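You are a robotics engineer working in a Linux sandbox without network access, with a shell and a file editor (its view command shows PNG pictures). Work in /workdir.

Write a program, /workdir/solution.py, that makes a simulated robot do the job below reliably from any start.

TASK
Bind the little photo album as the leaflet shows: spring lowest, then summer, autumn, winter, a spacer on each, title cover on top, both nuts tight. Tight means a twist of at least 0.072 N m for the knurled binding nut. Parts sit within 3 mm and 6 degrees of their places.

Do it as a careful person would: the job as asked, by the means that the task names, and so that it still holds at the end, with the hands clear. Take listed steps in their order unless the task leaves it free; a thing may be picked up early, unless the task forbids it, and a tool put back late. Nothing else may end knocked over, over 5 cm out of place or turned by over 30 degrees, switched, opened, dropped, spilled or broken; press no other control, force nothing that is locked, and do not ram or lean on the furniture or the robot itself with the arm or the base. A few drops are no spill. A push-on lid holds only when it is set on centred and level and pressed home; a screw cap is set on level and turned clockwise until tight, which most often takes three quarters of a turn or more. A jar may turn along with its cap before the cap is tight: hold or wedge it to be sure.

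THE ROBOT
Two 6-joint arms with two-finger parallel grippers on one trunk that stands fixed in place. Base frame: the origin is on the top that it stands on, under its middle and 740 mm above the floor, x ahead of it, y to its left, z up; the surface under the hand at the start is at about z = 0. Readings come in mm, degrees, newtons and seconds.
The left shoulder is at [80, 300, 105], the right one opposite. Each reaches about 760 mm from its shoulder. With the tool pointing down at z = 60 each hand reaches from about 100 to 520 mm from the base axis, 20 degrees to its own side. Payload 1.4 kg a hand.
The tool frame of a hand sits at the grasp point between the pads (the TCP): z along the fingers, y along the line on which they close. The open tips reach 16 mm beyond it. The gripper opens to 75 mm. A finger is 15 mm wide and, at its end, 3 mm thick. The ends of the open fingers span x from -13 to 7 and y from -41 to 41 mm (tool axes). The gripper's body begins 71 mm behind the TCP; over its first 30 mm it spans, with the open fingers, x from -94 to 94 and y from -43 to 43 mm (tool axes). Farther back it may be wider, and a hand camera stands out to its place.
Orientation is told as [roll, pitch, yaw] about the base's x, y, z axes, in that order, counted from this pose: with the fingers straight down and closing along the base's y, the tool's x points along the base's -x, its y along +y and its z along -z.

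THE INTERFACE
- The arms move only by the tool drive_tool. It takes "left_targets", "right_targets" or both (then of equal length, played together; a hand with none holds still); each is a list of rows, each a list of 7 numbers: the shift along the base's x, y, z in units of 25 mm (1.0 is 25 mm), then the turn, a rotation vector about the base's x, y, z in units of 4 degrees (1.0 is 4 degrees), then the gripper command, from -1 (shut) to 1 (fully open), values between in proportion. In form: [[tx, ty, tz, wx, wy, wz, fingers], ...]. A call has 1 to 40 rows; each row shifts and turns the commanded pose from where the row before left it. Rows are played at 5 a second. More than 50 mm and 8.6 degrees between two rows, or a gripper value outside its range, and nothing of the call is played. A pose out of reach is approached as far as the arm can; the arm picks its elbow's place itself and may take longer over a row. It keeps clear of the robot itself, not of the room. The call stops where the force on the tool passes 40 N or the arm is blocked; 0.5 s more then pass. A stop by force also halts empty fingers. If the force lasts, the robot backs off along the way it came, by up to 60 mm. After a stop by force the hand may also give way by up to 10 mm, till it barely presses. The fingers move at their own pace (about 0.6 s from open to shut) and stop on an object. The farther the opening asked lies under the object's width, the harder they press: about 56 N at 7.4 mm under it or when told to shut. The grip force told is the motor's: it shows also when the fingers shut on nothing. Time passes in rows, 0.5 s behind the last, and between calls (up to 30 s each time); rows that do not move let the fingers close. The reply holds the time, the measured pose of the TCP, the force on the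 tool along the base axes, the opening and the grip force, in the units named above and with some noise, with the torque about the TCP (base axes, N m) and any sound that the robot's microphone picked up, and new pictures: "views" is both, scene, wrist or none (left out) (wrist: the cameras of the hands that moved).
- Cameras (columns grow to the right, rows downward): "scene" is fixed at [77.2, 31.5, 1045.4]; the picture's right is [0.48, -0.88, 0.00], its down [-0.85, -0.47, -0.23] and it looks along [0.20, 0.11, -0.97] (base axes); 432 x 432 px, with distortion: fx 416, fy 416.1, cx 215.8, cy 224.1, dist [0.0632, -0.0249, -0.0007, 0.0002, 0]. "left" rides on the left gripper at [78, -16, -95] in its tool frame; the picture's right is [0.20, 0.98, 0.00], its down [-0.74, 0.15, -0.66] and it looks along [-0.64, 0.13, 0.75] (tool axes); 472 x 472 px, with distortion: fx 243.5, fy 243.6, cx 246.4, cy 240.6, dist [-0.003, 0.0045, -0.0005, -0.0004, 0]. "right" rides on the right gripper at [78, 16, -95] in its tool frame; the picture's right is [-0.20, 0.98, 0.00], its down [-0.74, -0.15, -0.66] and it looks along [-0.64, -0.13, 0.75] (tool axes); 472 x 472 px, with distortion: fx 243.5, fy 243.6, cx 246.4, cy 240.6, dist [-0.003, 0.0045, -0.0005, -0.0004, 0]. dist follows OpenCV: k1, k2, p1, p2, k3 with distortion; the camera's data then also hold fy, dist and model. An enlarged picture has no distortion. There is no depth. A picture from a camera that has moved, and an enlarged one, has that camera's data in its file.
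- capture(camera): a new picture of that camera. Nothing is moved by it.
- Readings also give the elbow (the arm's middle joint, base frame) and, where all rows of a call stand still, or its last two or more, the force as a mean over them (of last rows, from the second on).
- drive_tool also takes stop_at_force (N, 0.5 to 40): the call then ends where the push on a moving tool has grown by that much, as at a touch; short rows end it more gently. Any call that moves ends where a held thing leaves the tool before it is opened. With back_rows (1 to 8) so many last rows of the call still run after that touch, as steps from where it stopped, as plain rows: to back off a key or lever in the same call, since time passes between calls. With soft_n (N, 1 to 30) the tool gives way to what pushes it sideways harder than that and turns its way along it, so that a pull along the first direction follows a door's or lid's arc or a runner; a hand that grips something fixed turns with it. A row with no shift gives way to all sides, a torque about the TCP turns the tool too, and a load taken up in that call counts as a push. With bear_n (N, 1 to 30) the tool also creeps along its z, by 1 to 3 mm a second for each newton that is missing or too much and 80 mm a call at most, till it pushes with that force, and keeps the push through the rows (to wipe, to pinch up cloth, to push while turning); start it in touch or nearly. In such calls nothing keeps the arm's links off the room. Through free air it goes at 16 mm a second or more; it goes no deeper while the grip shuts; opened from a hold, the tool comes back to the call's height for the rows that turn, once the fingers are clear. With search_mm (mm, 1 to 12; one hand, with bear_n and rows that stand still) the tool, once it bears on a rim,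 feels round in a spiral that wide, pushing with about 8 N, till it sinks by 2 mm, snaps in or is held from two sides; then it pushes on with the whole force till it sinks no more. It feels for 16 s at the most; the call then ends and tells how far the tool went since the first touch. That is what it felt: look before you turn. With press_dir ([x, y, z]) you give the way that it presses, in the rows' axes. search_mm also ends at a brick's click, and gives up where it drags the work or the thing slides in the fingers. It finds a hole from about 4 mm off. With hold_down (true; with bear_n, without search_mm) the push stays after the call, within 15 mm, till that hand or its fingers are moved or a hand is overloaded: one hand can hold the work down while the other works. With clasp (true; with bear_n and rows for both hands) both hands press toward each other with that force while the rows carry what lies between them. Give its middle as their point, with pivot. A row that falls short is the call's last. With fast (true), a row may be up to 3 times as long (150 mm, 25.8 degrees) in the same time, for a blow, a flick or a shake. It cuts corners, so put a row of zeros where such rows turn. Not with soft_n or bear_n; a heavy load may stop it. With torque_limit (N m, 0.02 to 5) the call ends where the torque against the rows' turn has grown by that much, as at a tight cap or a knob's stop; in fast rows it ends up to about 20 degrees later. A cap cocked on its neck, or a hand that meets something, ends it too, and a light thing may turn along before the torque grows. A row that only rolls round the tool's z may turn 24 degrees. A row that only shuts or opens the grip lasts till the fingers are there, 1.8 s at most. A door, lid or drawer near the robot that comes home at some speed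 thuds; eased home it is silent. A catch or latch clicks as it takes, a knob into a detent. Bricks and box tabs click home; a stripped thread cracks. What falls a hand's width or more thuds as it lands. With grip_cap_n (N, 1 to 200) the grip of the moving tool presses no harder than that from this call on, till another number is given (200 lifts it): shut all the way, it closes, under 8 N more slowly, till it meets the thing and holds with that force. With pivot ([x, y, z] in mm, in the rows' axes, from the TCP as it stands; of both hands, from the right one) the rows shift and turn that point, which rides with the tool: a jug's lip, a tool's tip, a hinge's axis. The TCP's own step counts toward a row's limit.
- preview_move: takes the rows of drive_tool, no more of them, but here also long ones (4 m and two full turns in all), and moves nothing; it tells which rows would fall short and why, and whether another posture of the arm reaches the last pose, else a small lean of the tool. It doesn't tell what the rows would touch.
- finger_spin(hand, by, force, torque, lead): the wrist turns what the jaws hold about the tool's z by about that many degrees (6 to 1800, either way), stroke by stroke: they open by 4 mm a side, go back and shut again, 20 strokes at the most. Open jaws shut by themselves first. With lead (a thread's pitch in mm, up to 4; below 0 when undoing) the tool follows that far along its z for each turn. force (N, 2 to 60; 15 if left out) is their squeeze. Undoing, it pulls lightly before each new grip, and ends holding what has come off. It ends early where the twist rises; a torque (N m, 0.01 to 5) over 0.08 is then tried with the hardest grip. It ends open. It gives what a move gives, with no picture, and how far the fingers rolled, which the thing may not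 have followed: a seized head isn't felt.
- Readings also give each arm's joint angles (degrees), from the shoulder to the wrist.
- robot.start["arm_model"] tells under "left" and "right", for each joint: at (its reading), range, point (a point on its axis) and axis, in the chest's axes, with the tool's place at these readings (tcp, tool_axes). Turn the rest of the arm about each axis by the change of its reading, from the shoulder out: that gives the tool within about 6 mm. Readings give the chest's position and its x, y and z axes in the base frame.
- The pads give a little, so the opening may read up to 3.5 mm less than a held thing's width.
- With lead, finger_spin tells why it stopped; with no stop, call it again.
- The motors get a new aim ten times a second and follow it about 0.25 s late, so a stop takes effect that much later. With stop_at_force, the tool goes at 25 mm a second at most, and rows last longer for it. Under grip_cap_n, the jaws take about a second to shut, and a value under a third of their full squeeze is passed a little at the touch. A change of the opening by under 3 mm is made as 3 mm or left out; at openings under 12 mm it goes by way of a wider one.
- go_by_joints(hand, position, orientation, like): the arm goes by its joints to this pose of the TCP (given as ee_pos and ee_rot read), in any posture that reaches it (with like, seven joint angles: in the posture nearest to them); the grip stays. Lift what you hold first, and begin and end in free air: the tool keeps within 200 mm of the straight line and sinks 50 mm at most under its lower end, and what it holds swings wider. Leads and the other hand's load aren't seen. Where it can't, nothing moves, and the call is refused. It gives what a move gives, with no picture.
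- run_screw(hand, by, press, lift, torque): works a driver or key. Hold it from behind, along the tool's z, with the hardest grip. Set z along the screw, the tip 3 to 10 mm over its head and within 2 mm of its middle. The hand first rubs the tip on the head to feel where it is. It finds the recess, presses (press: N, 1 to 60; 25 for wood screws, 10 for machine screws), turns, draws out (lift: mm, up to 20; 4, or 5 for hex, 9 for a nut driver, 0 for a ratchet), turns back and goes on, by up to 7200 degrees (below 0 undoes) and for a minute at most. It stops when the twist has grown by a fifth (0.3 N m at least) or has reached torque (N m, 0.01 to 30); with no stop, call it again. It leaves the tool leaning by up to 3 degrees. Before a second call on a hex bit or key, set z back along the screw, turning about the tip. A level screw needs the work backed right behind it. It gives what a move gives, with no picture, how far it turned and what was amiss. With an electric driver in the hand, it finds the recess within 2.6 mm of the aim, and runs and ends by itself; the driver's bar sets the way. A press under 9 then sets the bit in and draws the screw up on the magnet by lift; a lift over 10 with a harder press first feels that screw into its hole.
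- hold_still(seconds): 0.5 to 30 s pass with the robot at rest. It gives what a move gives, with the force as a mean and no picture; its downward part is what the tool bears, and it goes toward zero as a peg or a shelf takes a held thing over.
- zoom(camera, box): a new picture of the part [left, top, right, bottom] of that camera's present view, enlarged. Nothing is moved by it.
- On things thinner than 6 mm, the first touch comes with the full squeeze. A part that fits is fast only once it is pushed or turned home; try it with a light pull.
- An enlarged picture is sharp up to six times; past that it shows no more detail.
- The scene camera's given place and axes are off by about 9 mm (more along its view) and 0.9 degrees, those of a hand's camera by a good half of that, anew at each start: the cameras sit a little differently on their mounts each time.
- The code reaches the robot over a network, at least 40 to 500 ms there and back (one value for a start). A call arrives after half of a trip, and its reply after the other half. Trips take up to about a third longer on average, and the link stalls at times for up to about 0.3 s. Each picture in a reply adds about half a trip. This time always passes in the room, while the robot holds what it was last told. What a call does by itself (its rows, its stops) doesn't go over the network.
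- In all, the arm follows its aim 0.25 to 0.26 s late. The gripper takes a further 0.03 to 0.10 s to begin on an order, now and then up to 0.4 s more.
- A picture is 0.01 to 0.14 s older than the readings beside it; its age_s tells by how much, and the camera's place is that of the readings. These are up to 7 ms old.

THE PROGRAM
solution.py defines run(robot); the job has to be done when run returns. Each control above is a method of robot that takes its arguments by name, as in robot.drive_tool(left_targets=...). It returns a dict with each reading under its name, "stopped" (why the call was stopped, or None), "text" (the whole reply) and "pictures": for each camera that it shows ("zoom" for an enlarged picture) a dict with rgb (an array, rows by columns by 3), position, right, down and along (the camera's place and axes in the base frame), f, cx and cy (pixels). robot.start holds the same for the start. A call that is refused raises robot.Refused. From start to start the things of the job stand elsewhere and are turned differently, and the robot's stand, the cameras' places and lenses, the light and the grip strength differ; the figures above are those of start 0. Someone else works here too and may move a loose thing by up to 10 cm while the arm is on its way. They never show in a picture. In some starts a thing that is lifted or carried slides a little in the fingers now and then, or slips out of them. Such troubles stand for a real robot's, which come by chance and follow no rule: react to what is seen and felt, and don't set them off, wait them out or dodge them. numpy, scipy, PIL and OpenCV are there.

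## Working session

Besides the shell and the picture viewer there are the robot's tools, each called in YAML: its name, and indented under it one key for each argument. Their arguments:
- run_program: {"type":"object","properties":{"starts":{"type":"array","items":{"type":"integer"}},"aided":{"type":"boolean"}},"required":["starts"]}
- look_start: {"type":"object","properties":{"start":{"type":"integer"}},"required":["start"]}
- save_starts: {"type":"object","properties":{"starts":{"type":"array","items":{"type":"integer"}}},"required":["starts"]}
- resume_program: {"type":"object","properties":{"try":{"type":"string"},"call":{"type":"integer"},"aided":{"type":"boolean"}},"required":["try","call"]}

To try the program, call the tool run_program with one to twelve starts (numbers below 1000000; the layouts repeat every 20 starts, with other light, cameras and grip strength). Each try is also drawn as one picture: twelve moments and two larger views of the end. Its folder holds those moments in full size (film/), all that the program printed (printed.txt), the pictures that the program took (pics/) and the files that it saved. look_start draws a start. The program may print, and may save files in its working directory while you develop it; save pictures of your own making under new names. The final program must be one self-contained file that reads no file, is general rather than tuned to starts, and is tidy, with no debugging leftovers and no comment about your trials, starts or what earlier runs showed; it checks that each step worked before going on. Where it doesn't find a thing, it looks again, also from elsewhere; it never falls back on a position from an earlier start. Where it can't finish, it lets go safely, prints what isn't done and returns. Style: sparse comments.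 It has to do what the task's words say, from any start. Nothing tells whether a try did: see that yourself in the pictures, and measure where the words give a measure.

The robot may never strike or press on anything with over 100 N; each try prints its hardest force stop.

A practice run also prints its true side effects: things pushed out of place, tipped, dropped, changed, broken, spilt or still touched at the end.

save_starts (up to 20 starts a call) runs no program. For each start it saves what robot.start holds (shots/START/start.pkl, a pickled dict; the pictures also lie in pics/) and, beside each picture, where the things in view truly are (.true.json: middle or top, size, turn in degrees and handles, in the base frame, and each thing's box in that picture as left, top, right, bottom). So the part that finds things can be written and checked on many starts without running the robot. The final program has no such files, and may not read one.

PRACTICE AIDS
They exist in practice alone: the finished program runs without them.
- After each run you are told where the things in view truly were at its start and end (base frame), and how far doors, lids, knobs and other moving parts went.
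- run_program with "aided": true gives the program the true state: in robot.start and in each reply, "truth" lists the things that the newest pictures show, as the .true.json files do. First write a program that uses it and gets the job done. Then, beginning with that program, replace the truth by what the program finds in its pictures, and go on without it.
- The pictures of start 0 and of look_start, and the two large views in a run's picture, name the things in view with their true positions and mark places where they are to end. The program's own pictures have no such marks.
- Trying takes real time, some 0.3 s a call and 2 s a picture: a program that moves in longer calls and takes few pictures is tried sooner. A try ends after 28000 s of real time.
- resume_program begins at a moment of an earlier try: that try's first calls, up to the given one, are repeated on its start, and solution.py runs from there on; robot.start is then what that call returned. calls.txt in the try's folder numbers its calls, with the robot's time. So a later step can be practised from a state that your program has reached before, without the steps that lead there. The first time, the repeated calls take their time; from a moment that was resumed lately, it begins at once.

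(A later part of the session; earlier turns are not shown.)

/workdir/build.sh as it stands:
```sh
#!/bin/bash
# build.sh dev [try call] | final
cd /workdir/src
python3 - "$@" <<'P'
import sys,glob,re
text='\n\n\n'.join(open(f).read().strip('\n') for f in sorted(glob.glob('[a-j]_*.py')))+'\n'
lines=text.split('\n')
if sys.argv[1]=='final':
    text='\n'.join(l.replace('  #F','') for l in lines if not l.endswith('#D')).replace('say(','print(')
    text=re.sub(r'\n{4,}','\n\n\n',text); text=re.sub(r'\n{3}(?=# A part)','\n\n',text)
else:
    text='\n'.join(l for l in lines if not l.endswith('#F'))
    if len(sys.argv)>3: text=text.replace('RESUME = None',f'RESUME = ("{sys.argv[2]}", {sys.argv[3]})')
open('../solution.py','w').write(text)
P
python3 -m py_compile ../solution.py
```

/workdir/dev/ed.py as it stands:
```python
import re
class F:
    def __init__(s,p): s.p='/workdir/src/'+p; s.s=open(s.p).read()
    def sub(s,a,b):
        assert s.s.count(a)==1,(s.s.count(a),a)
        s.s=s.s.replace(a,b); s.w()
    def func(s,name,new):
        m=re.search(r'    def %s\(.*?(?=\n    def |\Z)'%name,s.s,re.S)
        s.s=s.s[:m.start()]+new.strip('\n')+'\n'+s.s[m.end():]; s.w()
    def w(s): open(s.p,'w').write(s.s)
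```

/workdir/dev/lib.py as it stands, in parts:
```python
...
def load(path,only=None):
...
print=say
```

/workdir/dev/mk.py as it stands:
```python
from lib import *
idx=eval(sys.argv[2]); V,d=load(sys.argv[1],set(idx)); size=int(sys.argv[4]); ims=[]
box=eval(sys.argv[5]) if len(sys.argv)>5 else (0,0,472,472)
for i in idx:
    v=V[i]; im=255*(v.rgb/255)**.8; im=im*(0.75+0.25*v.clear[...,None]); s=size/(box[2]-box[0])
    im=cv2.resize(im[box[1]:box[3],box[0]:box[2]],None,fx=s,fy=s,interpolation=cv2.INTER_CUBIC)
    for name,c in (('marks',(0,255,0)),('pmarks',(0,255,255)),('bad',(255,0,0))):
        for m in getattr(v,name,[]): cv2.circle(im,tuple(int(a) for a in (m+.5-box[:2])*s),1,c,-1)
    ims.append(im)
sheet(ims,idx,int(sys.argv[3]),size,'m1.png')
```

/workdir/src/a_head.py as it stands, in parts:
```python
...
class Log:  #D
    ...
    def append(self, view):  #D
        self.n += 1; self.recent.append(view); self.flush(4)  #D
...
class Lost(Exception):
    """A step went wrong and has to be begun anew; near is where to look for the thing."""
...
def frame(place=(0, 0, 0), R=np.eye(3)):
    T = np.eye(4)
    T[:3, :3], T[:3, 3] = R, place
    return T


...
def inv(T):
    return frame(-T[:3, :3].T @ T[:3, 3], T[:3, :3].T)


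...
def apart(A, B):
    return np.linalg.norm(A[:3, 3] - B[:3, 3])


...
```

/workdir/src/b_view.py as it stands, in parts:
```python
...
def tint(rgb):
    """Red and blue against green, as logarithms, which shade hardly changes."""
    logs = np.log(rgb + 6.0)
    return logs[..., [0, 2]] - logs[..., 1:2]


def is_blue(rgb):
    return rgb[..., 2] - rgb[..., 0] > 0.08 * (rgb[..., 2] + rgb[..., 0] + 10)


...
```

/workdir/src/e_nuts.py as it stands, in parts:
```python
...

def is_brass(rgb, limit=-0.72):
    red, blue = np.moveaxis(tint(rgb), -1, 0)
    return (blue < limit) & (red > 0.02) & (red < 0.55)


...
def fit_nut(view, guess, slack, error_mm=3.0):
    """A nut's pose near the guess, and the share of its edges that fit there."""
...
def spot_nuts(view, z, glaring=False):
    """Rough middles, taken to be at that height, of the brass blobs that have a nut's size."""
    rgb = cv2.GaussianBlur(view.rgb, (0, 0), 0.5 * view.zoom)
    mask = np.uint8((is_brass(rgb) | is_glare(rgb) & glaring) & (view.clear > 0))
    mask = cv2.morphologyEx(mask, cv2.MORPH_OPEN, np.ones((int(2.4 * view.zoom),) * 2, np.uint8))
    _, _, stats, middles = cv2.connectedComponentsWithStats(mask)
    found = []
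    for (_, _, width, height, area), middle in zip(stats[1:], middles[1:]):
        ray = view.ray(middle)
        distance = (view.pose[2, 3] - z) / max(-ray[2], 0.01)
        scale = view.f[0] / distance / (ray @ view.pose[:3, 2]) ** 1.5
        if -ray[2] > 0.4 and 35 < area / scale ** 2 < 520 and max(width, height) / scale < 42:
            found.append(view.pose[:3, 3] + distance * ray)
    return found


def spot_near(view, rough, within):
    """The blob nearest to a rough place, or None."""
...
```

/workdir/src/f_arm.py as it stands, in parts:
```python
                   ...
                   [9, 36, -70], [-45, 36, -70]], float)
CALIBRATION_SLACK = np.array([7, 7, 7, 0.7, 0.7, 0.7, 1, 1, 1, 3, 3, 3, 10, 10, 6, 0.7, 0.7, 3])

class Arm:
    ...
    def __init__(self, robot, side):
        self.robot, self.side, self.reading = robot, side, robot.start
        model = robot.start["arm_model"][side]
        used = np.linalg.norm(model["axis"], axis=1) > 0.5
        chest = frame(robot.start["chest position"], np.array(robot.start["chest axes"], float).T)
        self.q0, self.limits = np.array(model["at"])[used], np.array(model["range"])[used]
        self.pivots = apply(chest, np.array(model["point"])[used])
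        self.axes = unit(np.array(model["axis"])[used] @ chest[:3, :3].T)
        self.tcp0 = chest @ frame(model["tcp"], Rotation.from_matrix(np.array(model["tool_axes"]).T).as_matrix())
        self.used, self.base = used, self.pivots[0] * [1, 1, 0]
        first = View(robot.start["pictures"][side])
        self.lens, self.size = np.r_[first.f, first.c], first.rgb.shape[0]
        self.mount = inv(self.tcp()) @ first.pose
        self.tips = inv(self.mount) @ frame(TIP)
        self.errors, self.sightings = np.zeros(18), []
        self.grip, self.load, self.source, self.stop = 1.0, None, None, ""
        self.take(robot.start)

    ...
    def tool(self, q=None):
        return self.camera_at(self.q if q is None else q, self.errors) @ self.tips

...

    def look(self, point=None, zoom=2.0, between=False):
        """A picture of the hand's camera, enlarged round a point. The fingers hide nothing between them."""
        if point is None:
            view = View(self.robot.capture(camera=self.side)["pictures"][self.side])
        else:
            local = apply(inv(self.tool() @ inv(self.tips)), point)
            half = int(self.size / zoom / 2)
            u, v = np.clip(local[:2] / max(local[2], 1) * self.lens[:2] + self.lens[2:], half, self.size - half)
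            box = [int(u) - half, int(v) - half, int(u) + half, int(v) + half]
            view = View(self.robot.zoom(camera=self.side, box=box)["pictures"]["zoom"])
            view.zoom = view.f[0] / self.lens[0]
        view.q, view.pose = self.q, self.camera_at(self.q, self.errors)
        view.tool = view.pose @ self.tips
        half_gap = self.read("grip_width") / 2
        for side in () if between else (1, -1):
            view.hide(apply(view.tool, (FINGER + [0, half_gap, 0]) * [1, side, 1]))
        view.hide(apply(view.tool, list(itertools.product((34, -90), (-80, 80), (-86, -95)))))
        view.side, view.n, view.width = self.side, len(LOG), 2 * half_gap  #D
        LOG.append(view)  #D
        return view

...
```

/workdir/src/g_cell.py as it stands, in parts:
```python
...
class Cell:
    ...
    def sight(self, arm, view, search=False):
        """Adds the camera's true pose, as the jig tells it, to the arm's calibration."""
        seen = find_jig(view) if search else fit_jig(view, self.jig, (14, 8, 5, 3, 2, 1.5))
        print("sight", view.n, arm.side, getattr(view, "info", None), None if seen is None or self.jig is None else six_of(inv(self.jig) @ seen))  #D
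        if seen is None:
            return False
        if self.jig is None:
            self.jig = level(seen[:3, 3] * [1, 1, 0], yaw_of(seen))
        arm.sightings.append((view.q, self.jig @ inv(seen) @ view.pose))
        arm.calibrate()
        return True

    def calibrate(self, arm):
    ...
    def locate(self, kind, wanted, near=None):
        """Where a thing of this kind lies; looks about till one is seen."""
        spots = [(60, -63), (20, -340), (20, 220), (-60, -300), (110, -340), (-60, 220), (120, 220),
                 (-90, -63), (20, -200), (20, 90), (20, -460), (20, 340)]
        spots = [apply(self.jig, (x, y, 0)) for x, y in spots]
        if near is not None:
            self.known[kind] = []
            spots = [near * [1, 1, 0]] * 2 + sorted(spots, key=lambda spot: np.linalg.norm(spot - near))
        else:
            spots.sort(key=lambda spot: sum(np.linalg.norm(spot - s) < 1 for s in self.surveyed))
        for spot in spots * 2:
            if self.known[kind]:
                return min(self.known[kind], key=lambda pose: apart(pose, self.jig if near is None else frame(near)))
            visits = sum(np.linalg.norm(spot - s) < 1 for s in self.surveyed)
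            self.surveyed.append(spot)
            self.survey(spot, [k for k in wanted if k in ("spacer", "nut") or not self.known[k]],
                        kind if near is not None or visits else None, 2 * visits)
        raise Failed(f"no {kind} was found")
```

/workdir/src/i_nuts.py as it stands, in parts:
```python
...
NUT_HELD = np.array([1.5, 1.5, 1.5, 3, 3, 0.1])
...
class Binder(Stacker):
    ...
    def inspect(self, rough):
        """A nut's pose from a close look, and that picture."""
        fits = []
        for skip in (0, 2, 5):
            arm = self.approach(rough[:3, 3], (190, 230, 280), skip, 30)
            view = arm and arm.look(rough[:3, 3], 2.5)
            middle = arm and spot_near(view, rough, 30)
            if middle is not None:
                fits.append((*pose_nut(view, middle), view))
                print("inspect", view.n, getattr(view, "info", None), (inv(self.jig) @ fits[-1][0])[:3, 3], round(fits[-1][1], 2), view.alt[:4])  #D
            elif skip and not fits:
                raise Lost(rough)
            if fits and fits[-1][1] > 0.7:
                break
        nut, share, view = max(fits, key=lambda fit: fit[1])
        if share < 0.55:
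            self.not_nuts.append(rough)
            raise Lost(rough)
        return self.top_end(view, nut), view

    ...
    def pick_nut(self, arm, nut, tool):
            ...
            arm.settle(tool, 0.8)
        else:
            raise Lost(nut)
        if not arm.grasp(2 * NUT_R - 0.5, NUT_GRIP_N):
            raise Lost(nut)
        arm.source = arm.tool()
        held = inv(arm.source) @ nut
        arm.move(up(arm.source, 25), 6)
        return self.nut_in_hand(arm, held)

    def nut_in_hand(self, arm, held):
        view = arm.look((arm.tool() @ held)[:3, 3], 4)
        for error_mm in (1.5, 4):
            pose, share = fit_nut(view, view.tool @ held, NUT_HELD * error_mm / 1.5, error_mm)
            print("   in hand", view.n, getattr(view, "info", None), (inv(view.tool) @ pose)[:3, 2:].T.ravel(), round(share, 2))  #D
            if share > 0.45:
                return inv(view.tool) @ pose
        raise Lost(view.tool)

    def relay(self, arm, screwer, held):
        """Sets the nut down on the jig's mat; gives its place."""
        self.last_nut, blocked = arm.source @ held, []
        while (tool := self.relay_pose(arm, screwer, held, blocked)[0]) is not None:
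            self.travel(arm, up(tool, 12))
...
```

View /workdir/dev/m1.png

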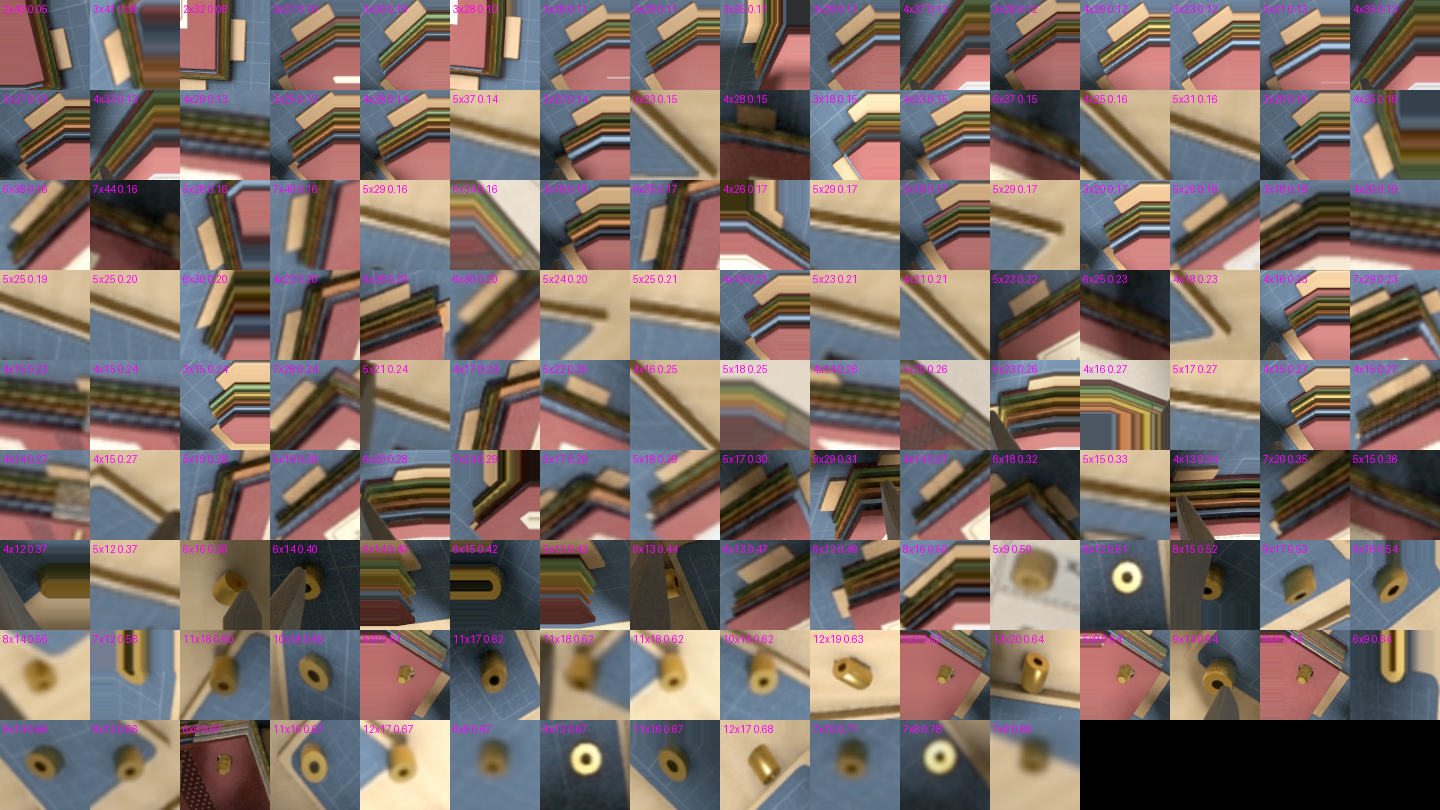

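```bash
cd /workdir/dev; sed -n '/STATE 618/,$p' ../runs/047_start105/trace.txt | grep -v settle | head -40;  sed -n '/STATE 618/,$p' ../runs/047_start105/trace.txt | grep "in hand" | awk '{print $3}' | uniq | head -6 | tr '\n' ',' > /tmp/idx; cat /tmp/idx; python3 mk.py ../runs/047_start105/log.pkl "[$(cat /tmp/idx)][:3]+[i-1 for i in [$(cat /tmp/idx)][:3]]" 3 380
```

```text
STATE 618 11
   nuts 197 []
   nuts 198 []
   nuts 199 [array([ -98., -362.,   12.])]
inspect 200 [(49, 52), (0, 0), (13, 18)] [ -93.7  -359.34    6.98] 0.89 [np.float64(0.0), (0.91, 175), (0.89, 175), (0.55, 86)]
   top -1.0 0.0 1.0 [-1.    0.09  0.01]
plan nut right 68 68 -5 0 [ 1.    0.   -0.01 -3.    0.   -2.48] False 1
   nut 201 [(14, 52), (0, 20), (0, 18)] [0.35 1.9  0.48] 0.14
LOST nut [ 180.95 -418.98    6.98]
   nuts 202 [array([-125., -281.,   12.])]
inspect 203 [(45, 52), (0, 0), (0, 0)] [-125.43 -280.99    8.5 ] 0.87 [np.float64(0.0), (0.9, 5), (0.89, 6), (0.88, 6)]
   top 0.2 0.0 0.0 [-1.   -0.1   0.01]
plan nut right 65 65 -84 15 [ 0.   -1.   -0.01  0.    0.   -2.5 ] False 1
   nut 204 [(48, 52), (0, 0), (0, 0)] [ 0.15  2.16 -1.42] 0.91
   nut 205 [(49, 52), (0, 0), (0, 0)] [0.35 0.37 1.07] 89.7 0.95
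   grip error [ -1.04  -0.06 -14.17] [-0.06  0.   -0.05]
   nut 206 [(48, 52), (0, 0), (0, 0)] [-0.05  0.34  0.43] 89.8 0.93
   grip error [-1.07 -0.23  0.06] [ 0.07 -0.1  -0.14]
   width 11.9 24.6
   in hand 207 None [-0.   -1.   -0.   -0.35 -0.15 -3.12] 0.0
   in hand 207 None [-0.   -1.   -0.   -0.35 -0.15 -3.12] 0.0
LOST nut [ 152.04 -335.17   28.86]
   nuts 208 [array([-126., -274.,   12.])]
inspect 209 [(46, 52), (0, 0), (0, 0)] [-123.5  -282.01    8.5 ] 0.89 [np.float64(0.0), (0.9, 6), (0.9, 5), (0.9, 5)]
   top -3.0 0.0 0.0 [-1.   -0.08  0.01]
plan nut right 90 90 -85 15 [ 0.   -1.   -0.01  0.   -0.   -2.5 ] False 1
   nut 210 [(49, 52), (0, 0), (0, 0)] [-1.18  2.8  -1.73] 0.95
   nut 211 [(49, 52), (0, 0), (0, 0)] [0.09 0.5  1.24] 90.0 0.95
   grip error [  0.02  -0.04 -13.42] [0.01 0.1  0.09]
   nut 212 [(48, 52), (0, 0), (0, 0)] [0.17 0.12 0.49] 90.1 0.93
   grip error [-0.17 -0.52  1.15] [-0.01 -0.1  -0.2 ]
   width 11.9 17.5
   in hand 213 None [-0.01 -1.    0.   -0.88  0.12 -3.69] 0.0
   in hand 213 None [-0.01 -1.    0.   -0.88  0.12 -3.69] 0.0
LOST nut [ 153.83 -335.94   27.97]
   nuts 214 []
   nuts 215 []
   nuts 216 [array([-124., -281.,   12.])]
inspect 217 [(44, 52), (0, 0), (0, 0)] [-125.39 -281.58    8.5 ] 0.85 [np.float64(0.0), (0.87, 6), (0.86, 6), (0.85, 6)]
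   top -3.0 0.0 0.0 [-1.   -0.1   0.01]
207,213,221,229,235,243,
```

View /workdir/dev/m1.png

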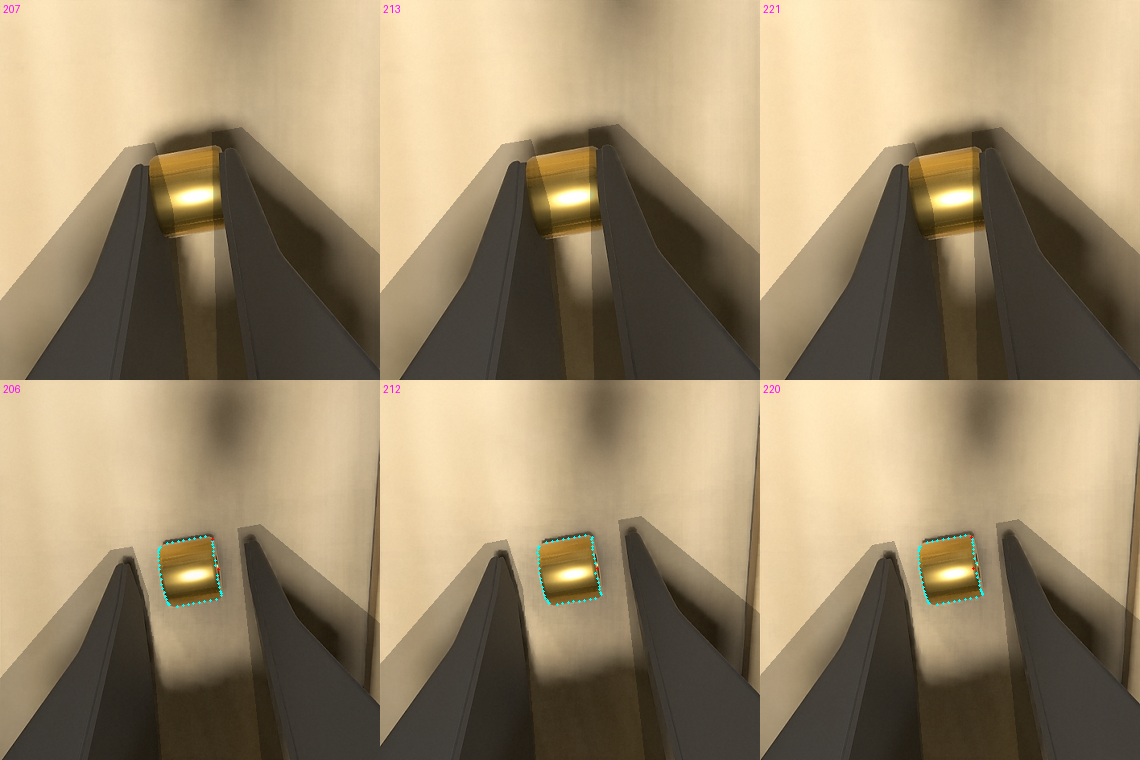

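```bash
cd /workdir/dev; cat > e.py <<'E'
from ed import F
f=F('e_nuts.py')
f.sub('''def is_brass(rgb, limit=-0.72):
    red, blue = np.moveaxis(tint(rgb), -1, 0)
    return (blue < limit) & (red > 0.02) & (red < 0.55)''','''def is_brass(rgb, in_shade=-0.74):
    """Brass has less blue than wood; both grow paler in bright light."""
    red, blue = np.moveaxis(tint(rgb), -1, 0)
    limit = np.interp(rgb[..., 1], (40, 100, 150, 200, 230), (-0.74, -0.68, -0.61, -0.48, -0.4))
    return (blue < np.maximum(limit, in_shade)) & (red > 0.02) & (red < 0.55)''')
f.sub('''    _, _, stats, middles = cv2.connectedComponentsWithStats(mask)
    found = []
    for (_, _, width, height, area), middle in zip(stats[1:], middles[1:]):
        ray = view.ray(middle)
''','''    count, labels, stats, middles = cv2.connectedComponentsWithStats(mask)
    found = []
    for k in range(1, count):
        ray = view.ray(middles[k])
''')
f.sub('''        if -ray[2] > 0.4 and 35 < area / scale ** 2 < 520 and max(width, height) / scale < 42:
            found.append(view.pose[:3, 3] + distance * ray)
''','''        if -ray[2] > 0.4 and 35 < stats[k, cv2.CC_STAT_AREA] / scale ** 2 < 520:
            width, length = (np.sort(cv2.minAreaRect(cv2.findNonZero(np.uint8(labels == k)))[1]) + 1) / scale
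            if width > min(0.38 * length, 9.5) and length < 42:
                found.append(view.pose[:3, 3] + distance * ray)
''')
f.sub("of the brass blobs that have a nut's size","of the brass blobs that have a nut's size and shape")
f=F('f_arm.py')
f.sub('''CALIBRATION_SLACK =''','''MAT_TINT = np.array([-0.25, 0.22])
CALIBRATION_SLACK =''')
f.sub('''self.errors, self.sightings = np.zeros(18), []''','''self.errors, self.sightings, self.gains = np.zeros(18), [], np.ones(3, np.float32)''')
f.sub('''        view.q, view.pose = self.q,''','''        view.rgb *= self.gains
        view.q, view.pose = self.q,''')
f.sub('''    def look(self,''','''    def balance(self, view):
        """Takes out half of the colour cast that the mat shows in this picture."""
        mat = view.rgb[is_blue(view.rgb) & (view.clear > 0) & (view.rgb[..., 1] > 40) & (view.rgb[..., 2] < 245)]
        if len(mat) > 2000:
            self.gains[[0, 2]] *= np.exp(0.5 * np.clip(MAT_TINT - np.median(tint(mat), 0), -0.12, 0.12))
        print("gains", self.gains, len(mat))  #D

    def look(self,''')
f=F('g_cell.py')
f.sub('''        arm.calibrate()
        return True''','''        arm.calibrate()
        arm.balance(view)
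        return True''')
f.sub('''        for spot in spots * 2:
            if self.known[kind]:
                return min(self.known[kind], key=lambda pose: apart(pose, self.jig if near is None else frame(near)))
''','''        for k, spot in enumerate(spots * 2):
            if self.known[kind]:
                return min(self.known[kind], key=lambda pose: apart(pose, self.jig if near is None else frame(near)))
            if k == len(spots):
                self.not_nuts = []
''')
f=F('i_nuts.py')
f.sub('''            elif skip and not fits:
                raise Lost(rough)
            if fits and fits[-1][1] > 0.7:
                break
        nut, share, view = max(fits, key=lambda fit: fit[1])
''','''            if fits[-1][1] > 0.7 if fits else skip:
                break
        nut, share, view = max(fits, key=lambda fit: fit[1], default=(None, 0, None))
''')
f.func('nut_in_hand','''    def nut_in_hand(self, arm, held):
        """The held nut's pose in the tool's frame. One that is held by its ends shows little of its outline."""
        by_ends = abs(held[1, 2]) > 0.9
        view = arm.look((arm.tool() @ held)[:3, 3], 4, by_ends)
        for error_mm in (1.5, 4):
            pose, share = fit_nut(view, view.tool @ held, NUT_HELD * error_mm / 1.5, error_mm)
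            print("   in hand", view.n, getattr(view, "info", None), (inv(view.tool) @ pose)[:3, 2:].T.ravel(), round(share, 2))  #D
            if share > 0.45:
                return inv(view.tool) @ pose
        if by_ends and spot_near(view, view.tool @ held, 8) is not None:
            return held
        raise Lost(view.tool)
''')
E
python3 e.py; cd ..; ./build.sh dev; cd dev; cat > q11.py <<'E'
from lib import *
idx=[207,213,221,229,235,243]
V,d=load('../runs/047_start105/log.pkl',set(idx))
for n in idx:
    v=V[n]; v.clear[:]=1; _,g,slack,e,_,_=v.calls[0]
    p,s=fit_nut(v,g,slack,e); print(n,s,(inv(v.tool)@g)[:3,2:].T.ravel(),(inv(v.tool)@p)[:3,2:].T.ravel(),v.info,spot_near(v,g,8),g[:3,3])
E
python3 q11.py
```

```text
207 0.6871737183820632 [-0.   -1.   -0.   -0.35 -0.15 -3.12] [-0.04 -0.99  0.1  -1.15 -0.   -1.64] [(36, 52), (0, 0), (0, 0)] [ 151.13 -336.15   31.77] [ 152.02 -336.34   31.77]
213 0.47830541109633046 [-0.01 -1.    0.   -0.88  0.12 -3.69] [-0.06 -1.    0.07 -0.71  0.2  -3.61] [(27, 52), (0, 0), (5, 18)] [ 152.89 -337.55   31.29] [ 154.13 -337.75   31.29]
221 0.6071172387912489 [-0.   -1.   -0.01  0.15  0.01 -3.71] [-0.   -1.    0.06 -1.42 -0.36 -1.4 ] [(32, 52), (0, 0), (0, 0)] [ 151.08 -335.6    32.65] [ 152.12 -335.43   32.65]
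229 0.6792756537718178 [ 0.   -1.   -0.    0.02 -0.55 -2.99] [ 0.04 -0.99  0.11 -0.79 -0.33 -1.88] [(35, 52), (0, 0), (0, 0)] [ 151.69 -336.98   32.66] [ 152.18 -337.1    32.66]
235 0.6011047007518722 [-0.   -1.    0.01 -0.57  0.44 -3.18] [-0.03 -1.    0.04 -0.11  0.29 -3.13] [(31, 52), (0, 0), (0, 0)] [ 150.88 -336.54   31.87] [ 152.4  -337.02   31.87]
243 0.7147098830783889 [-0.   -1.   -0.   -0.56 -0.15 -3.6 ] [-0.02 -1.    0.08 -2.65 -0.33 -0.53] [(37, 52), (0, 0), (0, 0)] [ 152.36 -337.02   32.27] [ 153.31 -336.93   32.27]
```

```bash
cd /workdir/dev; cat > e.py <<'E'
from ed import F
f=F('i_nuts.py')
f.func('nut_in_hand','''    def nut_in_hand(self, arm, held):
        """The held nut's pose in the tool's frame. Of one held by its ends, only the opening tells."""
        if abs(held[1, 2]) > 0.9 and arm.load:
            return held
        view = arm.look((arm.tool() @ held)[:3, 3], 4)
        for error_mm in (1.5, 4):
            pose, share = fit_nut(view, view.tool @ held, NUT_HELD * error_mm / 1.5, error_mm)
            print("   in hand", view.n, getattr(view, "info", None), (inv(view.tool) @ pose)[:3, 2:].T.ravel(), round(share, 2))  #D
            if share > 0.45:
                return inv(view.tool) @ pose
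        raise Lost(view.tool)
''')
E
python3 e.py; cd ..; sed -n '/def inspect/,/def grazes/p' src/i_nuts.py; ./build.sh dev 047_start105 618
```

```text
    def inspect(self, rough):
        """A nut's pose from a close look, and that picture."""
        fits = []
        for skip in (0, 2, 5):
            arm = self.approach(rough[:3, 3], (190, 230, 280), skip, 30)
            view = arm and arm.look(rough[:3, 3], 2.5)
            middle = arm and spot_near(view, rough, 30)
            if middle is not None:
                fits.append((*pose_nut(view, middle), view))
                print("inspect", view.n, getattr(view, "info", None), (inv(self.jig) @ fits[-1][0])[:3, 3], round(fits[-1][1], 2), view.alt[:4])  #D
            if fits[-1][1] > 0.7 if fits else skip:
                break
        nut, share, view = max(fits, key=lambda fit: fit[1], default=(None, 0, None))
        if share < 0.55:
            self.not_nuts.append(rough)
            raise Lost(rough)
        return self.top_end(view, nut), view

    def grazes(self, tool):
```

```bash
cd /workdir; sed -i 's/if fits\[-1\]\[1\] > 0.7 if fits else skip:/if fits and fits[-1][1] > 0.7 or skip and not fits:/' src/i_nuts.py; ./build.sh dev 047_start105 618
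```

```text
(no output)
```

resume_program:
  try: "047_start105"
  call: 618

```text
start 105: the program ran to its end; ended at 1669 s after 218 calls; force stops 0; side effects: none; picture: runs/048_start105/film.png
truly, at the start (base frame, mm): green album page middle [342.0, -344.0, 20.0], turned -90.0 degrees; spacer strip middle [417.0, -12.0, 19.0], turned -90.0 degrees; yellow album page middle [450.0, 185.0, 20.0], turned -93.0 degrees; spacer strip middle [417.0, -70.0, 19.0], turned -90.0 degrees; orange album page middle [429.0, -344.0, 20.0], turned -90.0 degrees; spacer strip middle [417.0, -128.0, 19.0], turned -90.0 degrees; blue album page middle [363.0, 190.0, 20.0], turned -93.0 degrees; spacer strip middle [417.0, -186.0, 19.0], turned -90.0 degrees; title cover middle [277.0, 195.0, 19.0], turned -93.0 degrees; knurled binding nut middle [209.0, -393.0, 6.0], turned 87.0 degrees; blue craft board middle [363.0, 190.0, 9.0], turned -93.0 degrees; blue craft board middle [342.0, -344.0, 9.0], turned -90.0 degrees; blue craft board middle [342.0, -99.0, 9.0], turned -90.0 degrees; back cover middle [302.0, -99.0, 26.0], turned -90.0 degrees; leaflet middle [607.0, -99.0, 133.0], turned -90.0 degrees
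truly, at the end (base frame, mm): green album page middle [302.0, -98.0, 14.0], turned -90.0 degrees; spacer strip middle [302.0, -35.0, 15.0], turned -90.0 degrees; yellow album page middle [302.0, -98.0, 19.0], turned -90.0 degrees; spacer strip middle [302.0, -35.0, 20.0], turned -90.0 degrees; orange album page middle [301.0, -99.0, 24.0], turned -90.0 degrees; spacer strip middle [301.0, -36.0, 25.0], turned -90.0 degrees; blue album page middle [301.0, -99.0, 29.0], turned -90.0 degrees; spacer strip middle [301.0, -35.0, 30.0], turned -90.0 degrees; title cover middle [302.0, -98.0, 33.0], turned -90.0 degrees; knurled binding nut middle [321.0, -36.0, 41.0], turned -75.0 degrees; knurled binding nut middle [283.0, -36.0, 41.0], turned -122.0 degrees; blue craft board middle [342.0, -344.0, 9.0], turned -90.0 degrees; blue craft board middle [363.0, 190.0, 9.0], turned -93.0 degrees; back cover middle [302.0, -99.0, 26.0], turned -90.0 degrees; blue craft board middle [342.0, -99.0, 9.0], turned -90.0 degrees
The album is bound and both nuts are tight.
```

```bash
cd /workdir; grep -v -e settle -e " step " runs/048_start105/trace.txt | grep -e LOST -e plan -e inspect -e width -e THROUGH -e BLOCK -e STATE -e TURN -e height | head -50; ./build.sh dev
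```

```text
STATE 618 11
inspect 3 [(46, 52), (0, 0), (13, 18)] [ -93.62 -358.97    7.07] 0.85 [np.float64(0.0), (0.86, 175), (0.84, 175), (0.56, 1)]
plan nut right 68 68 -5 0 [ 1.   -0.   -0.   -3.    0.   -2.49] False 1
LOST nut [ 181.05 -418.61    7.07]
inspect 6 [(47, 52), (0, 0), (0, 0)] [-125.74 -280.9     8.5 ] 0.91 [np.float64(0.0), (0.9, 5), (0.9, 5), (0.89, 6)]
plan nut right 68 68 -85 30 [ 0.   -1.   -0.01  0.   -0.   -2.5 ] False 1
   width 11.5 23.7
inspect 11 [(49, 52), (0, 0), (0, 0)] [  67.6  -166.07   17.14] 0.94 [np.float64(1.0), (0.94, 104), (0.93, 104), (0.93, 104)]
plan nut right 40 41 -76 30 [-0.86  0.   -0.5   0.    0.   -2.5 ] False 0
   width 12.6 12.3
inspect 17 [(39, 52), (20, 20), (16, 16)] [  68.75 -166.05   13.5 ] 0.86 [np.float64(1.0), (0.85, 'S'), (0.85, 'S'), (0.37, 7)]
plan nut right 0 0 13 0 [ 0.01  0.   -1.    0.    0.   -2.5 ] True 0
   width 12.6 13.3
   width 12.9 11.1
TURN 0 0 171 [-0.4  0.6  0.3] [ 0.   -0.02  0.09]
   width 12.9 13.3
TURN 1 0 171 [1.  0.2 0. ] [0.05 0.04 0.05]
   width 12.9 12.7
TURN 2 0 170 [-1.1 -1.4 -0.1] [ 0.03 -0.05  0.03]
   width 12.9 13.4
TURN 3 0 170 [0.4 0.1 0.5] [-0.03 -0.03  0.03]
   width 12.6 42.5
TURN 4 0 170 [0.3 0.3 0.4] [ 0.   -0.03  0.  ]
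   width 12.6 41.0
TURN 5 0 170 [0.2 0.  0.2] [-0.07  0.05  0.01]
   width 12.9 40.5
TURN 6 0 171 [ 0.5 -0.5 -0.2] [0.02 0.   0.01]
   width 12.9 41.2
TURN 7 0 171 [-1.3 -0.3 -0.3] [ 0.05 -0.05  0.03]
   width 12.6 43.3
TURN 8 0 170 [ 0.   0.  -0.2] [ 0.07 -0.04  0.05]
   width 11.9 43.0
TURN 9 0 170 [-0.8 -0.8  0. ] [0.08 0.   0.  ]
   width 12.6 42.8
TURN 10 1 -153 [-0.3 -0.5  1.1] [0.   0.02 0.02]
   width 12.9 40.7
TURN 11 2 -21 [0.5 1.  1.2] [ 0.02  0.04 -0.02]
STATE 827 12
   height -0.04528722534805496 -0.06584832372027072
```

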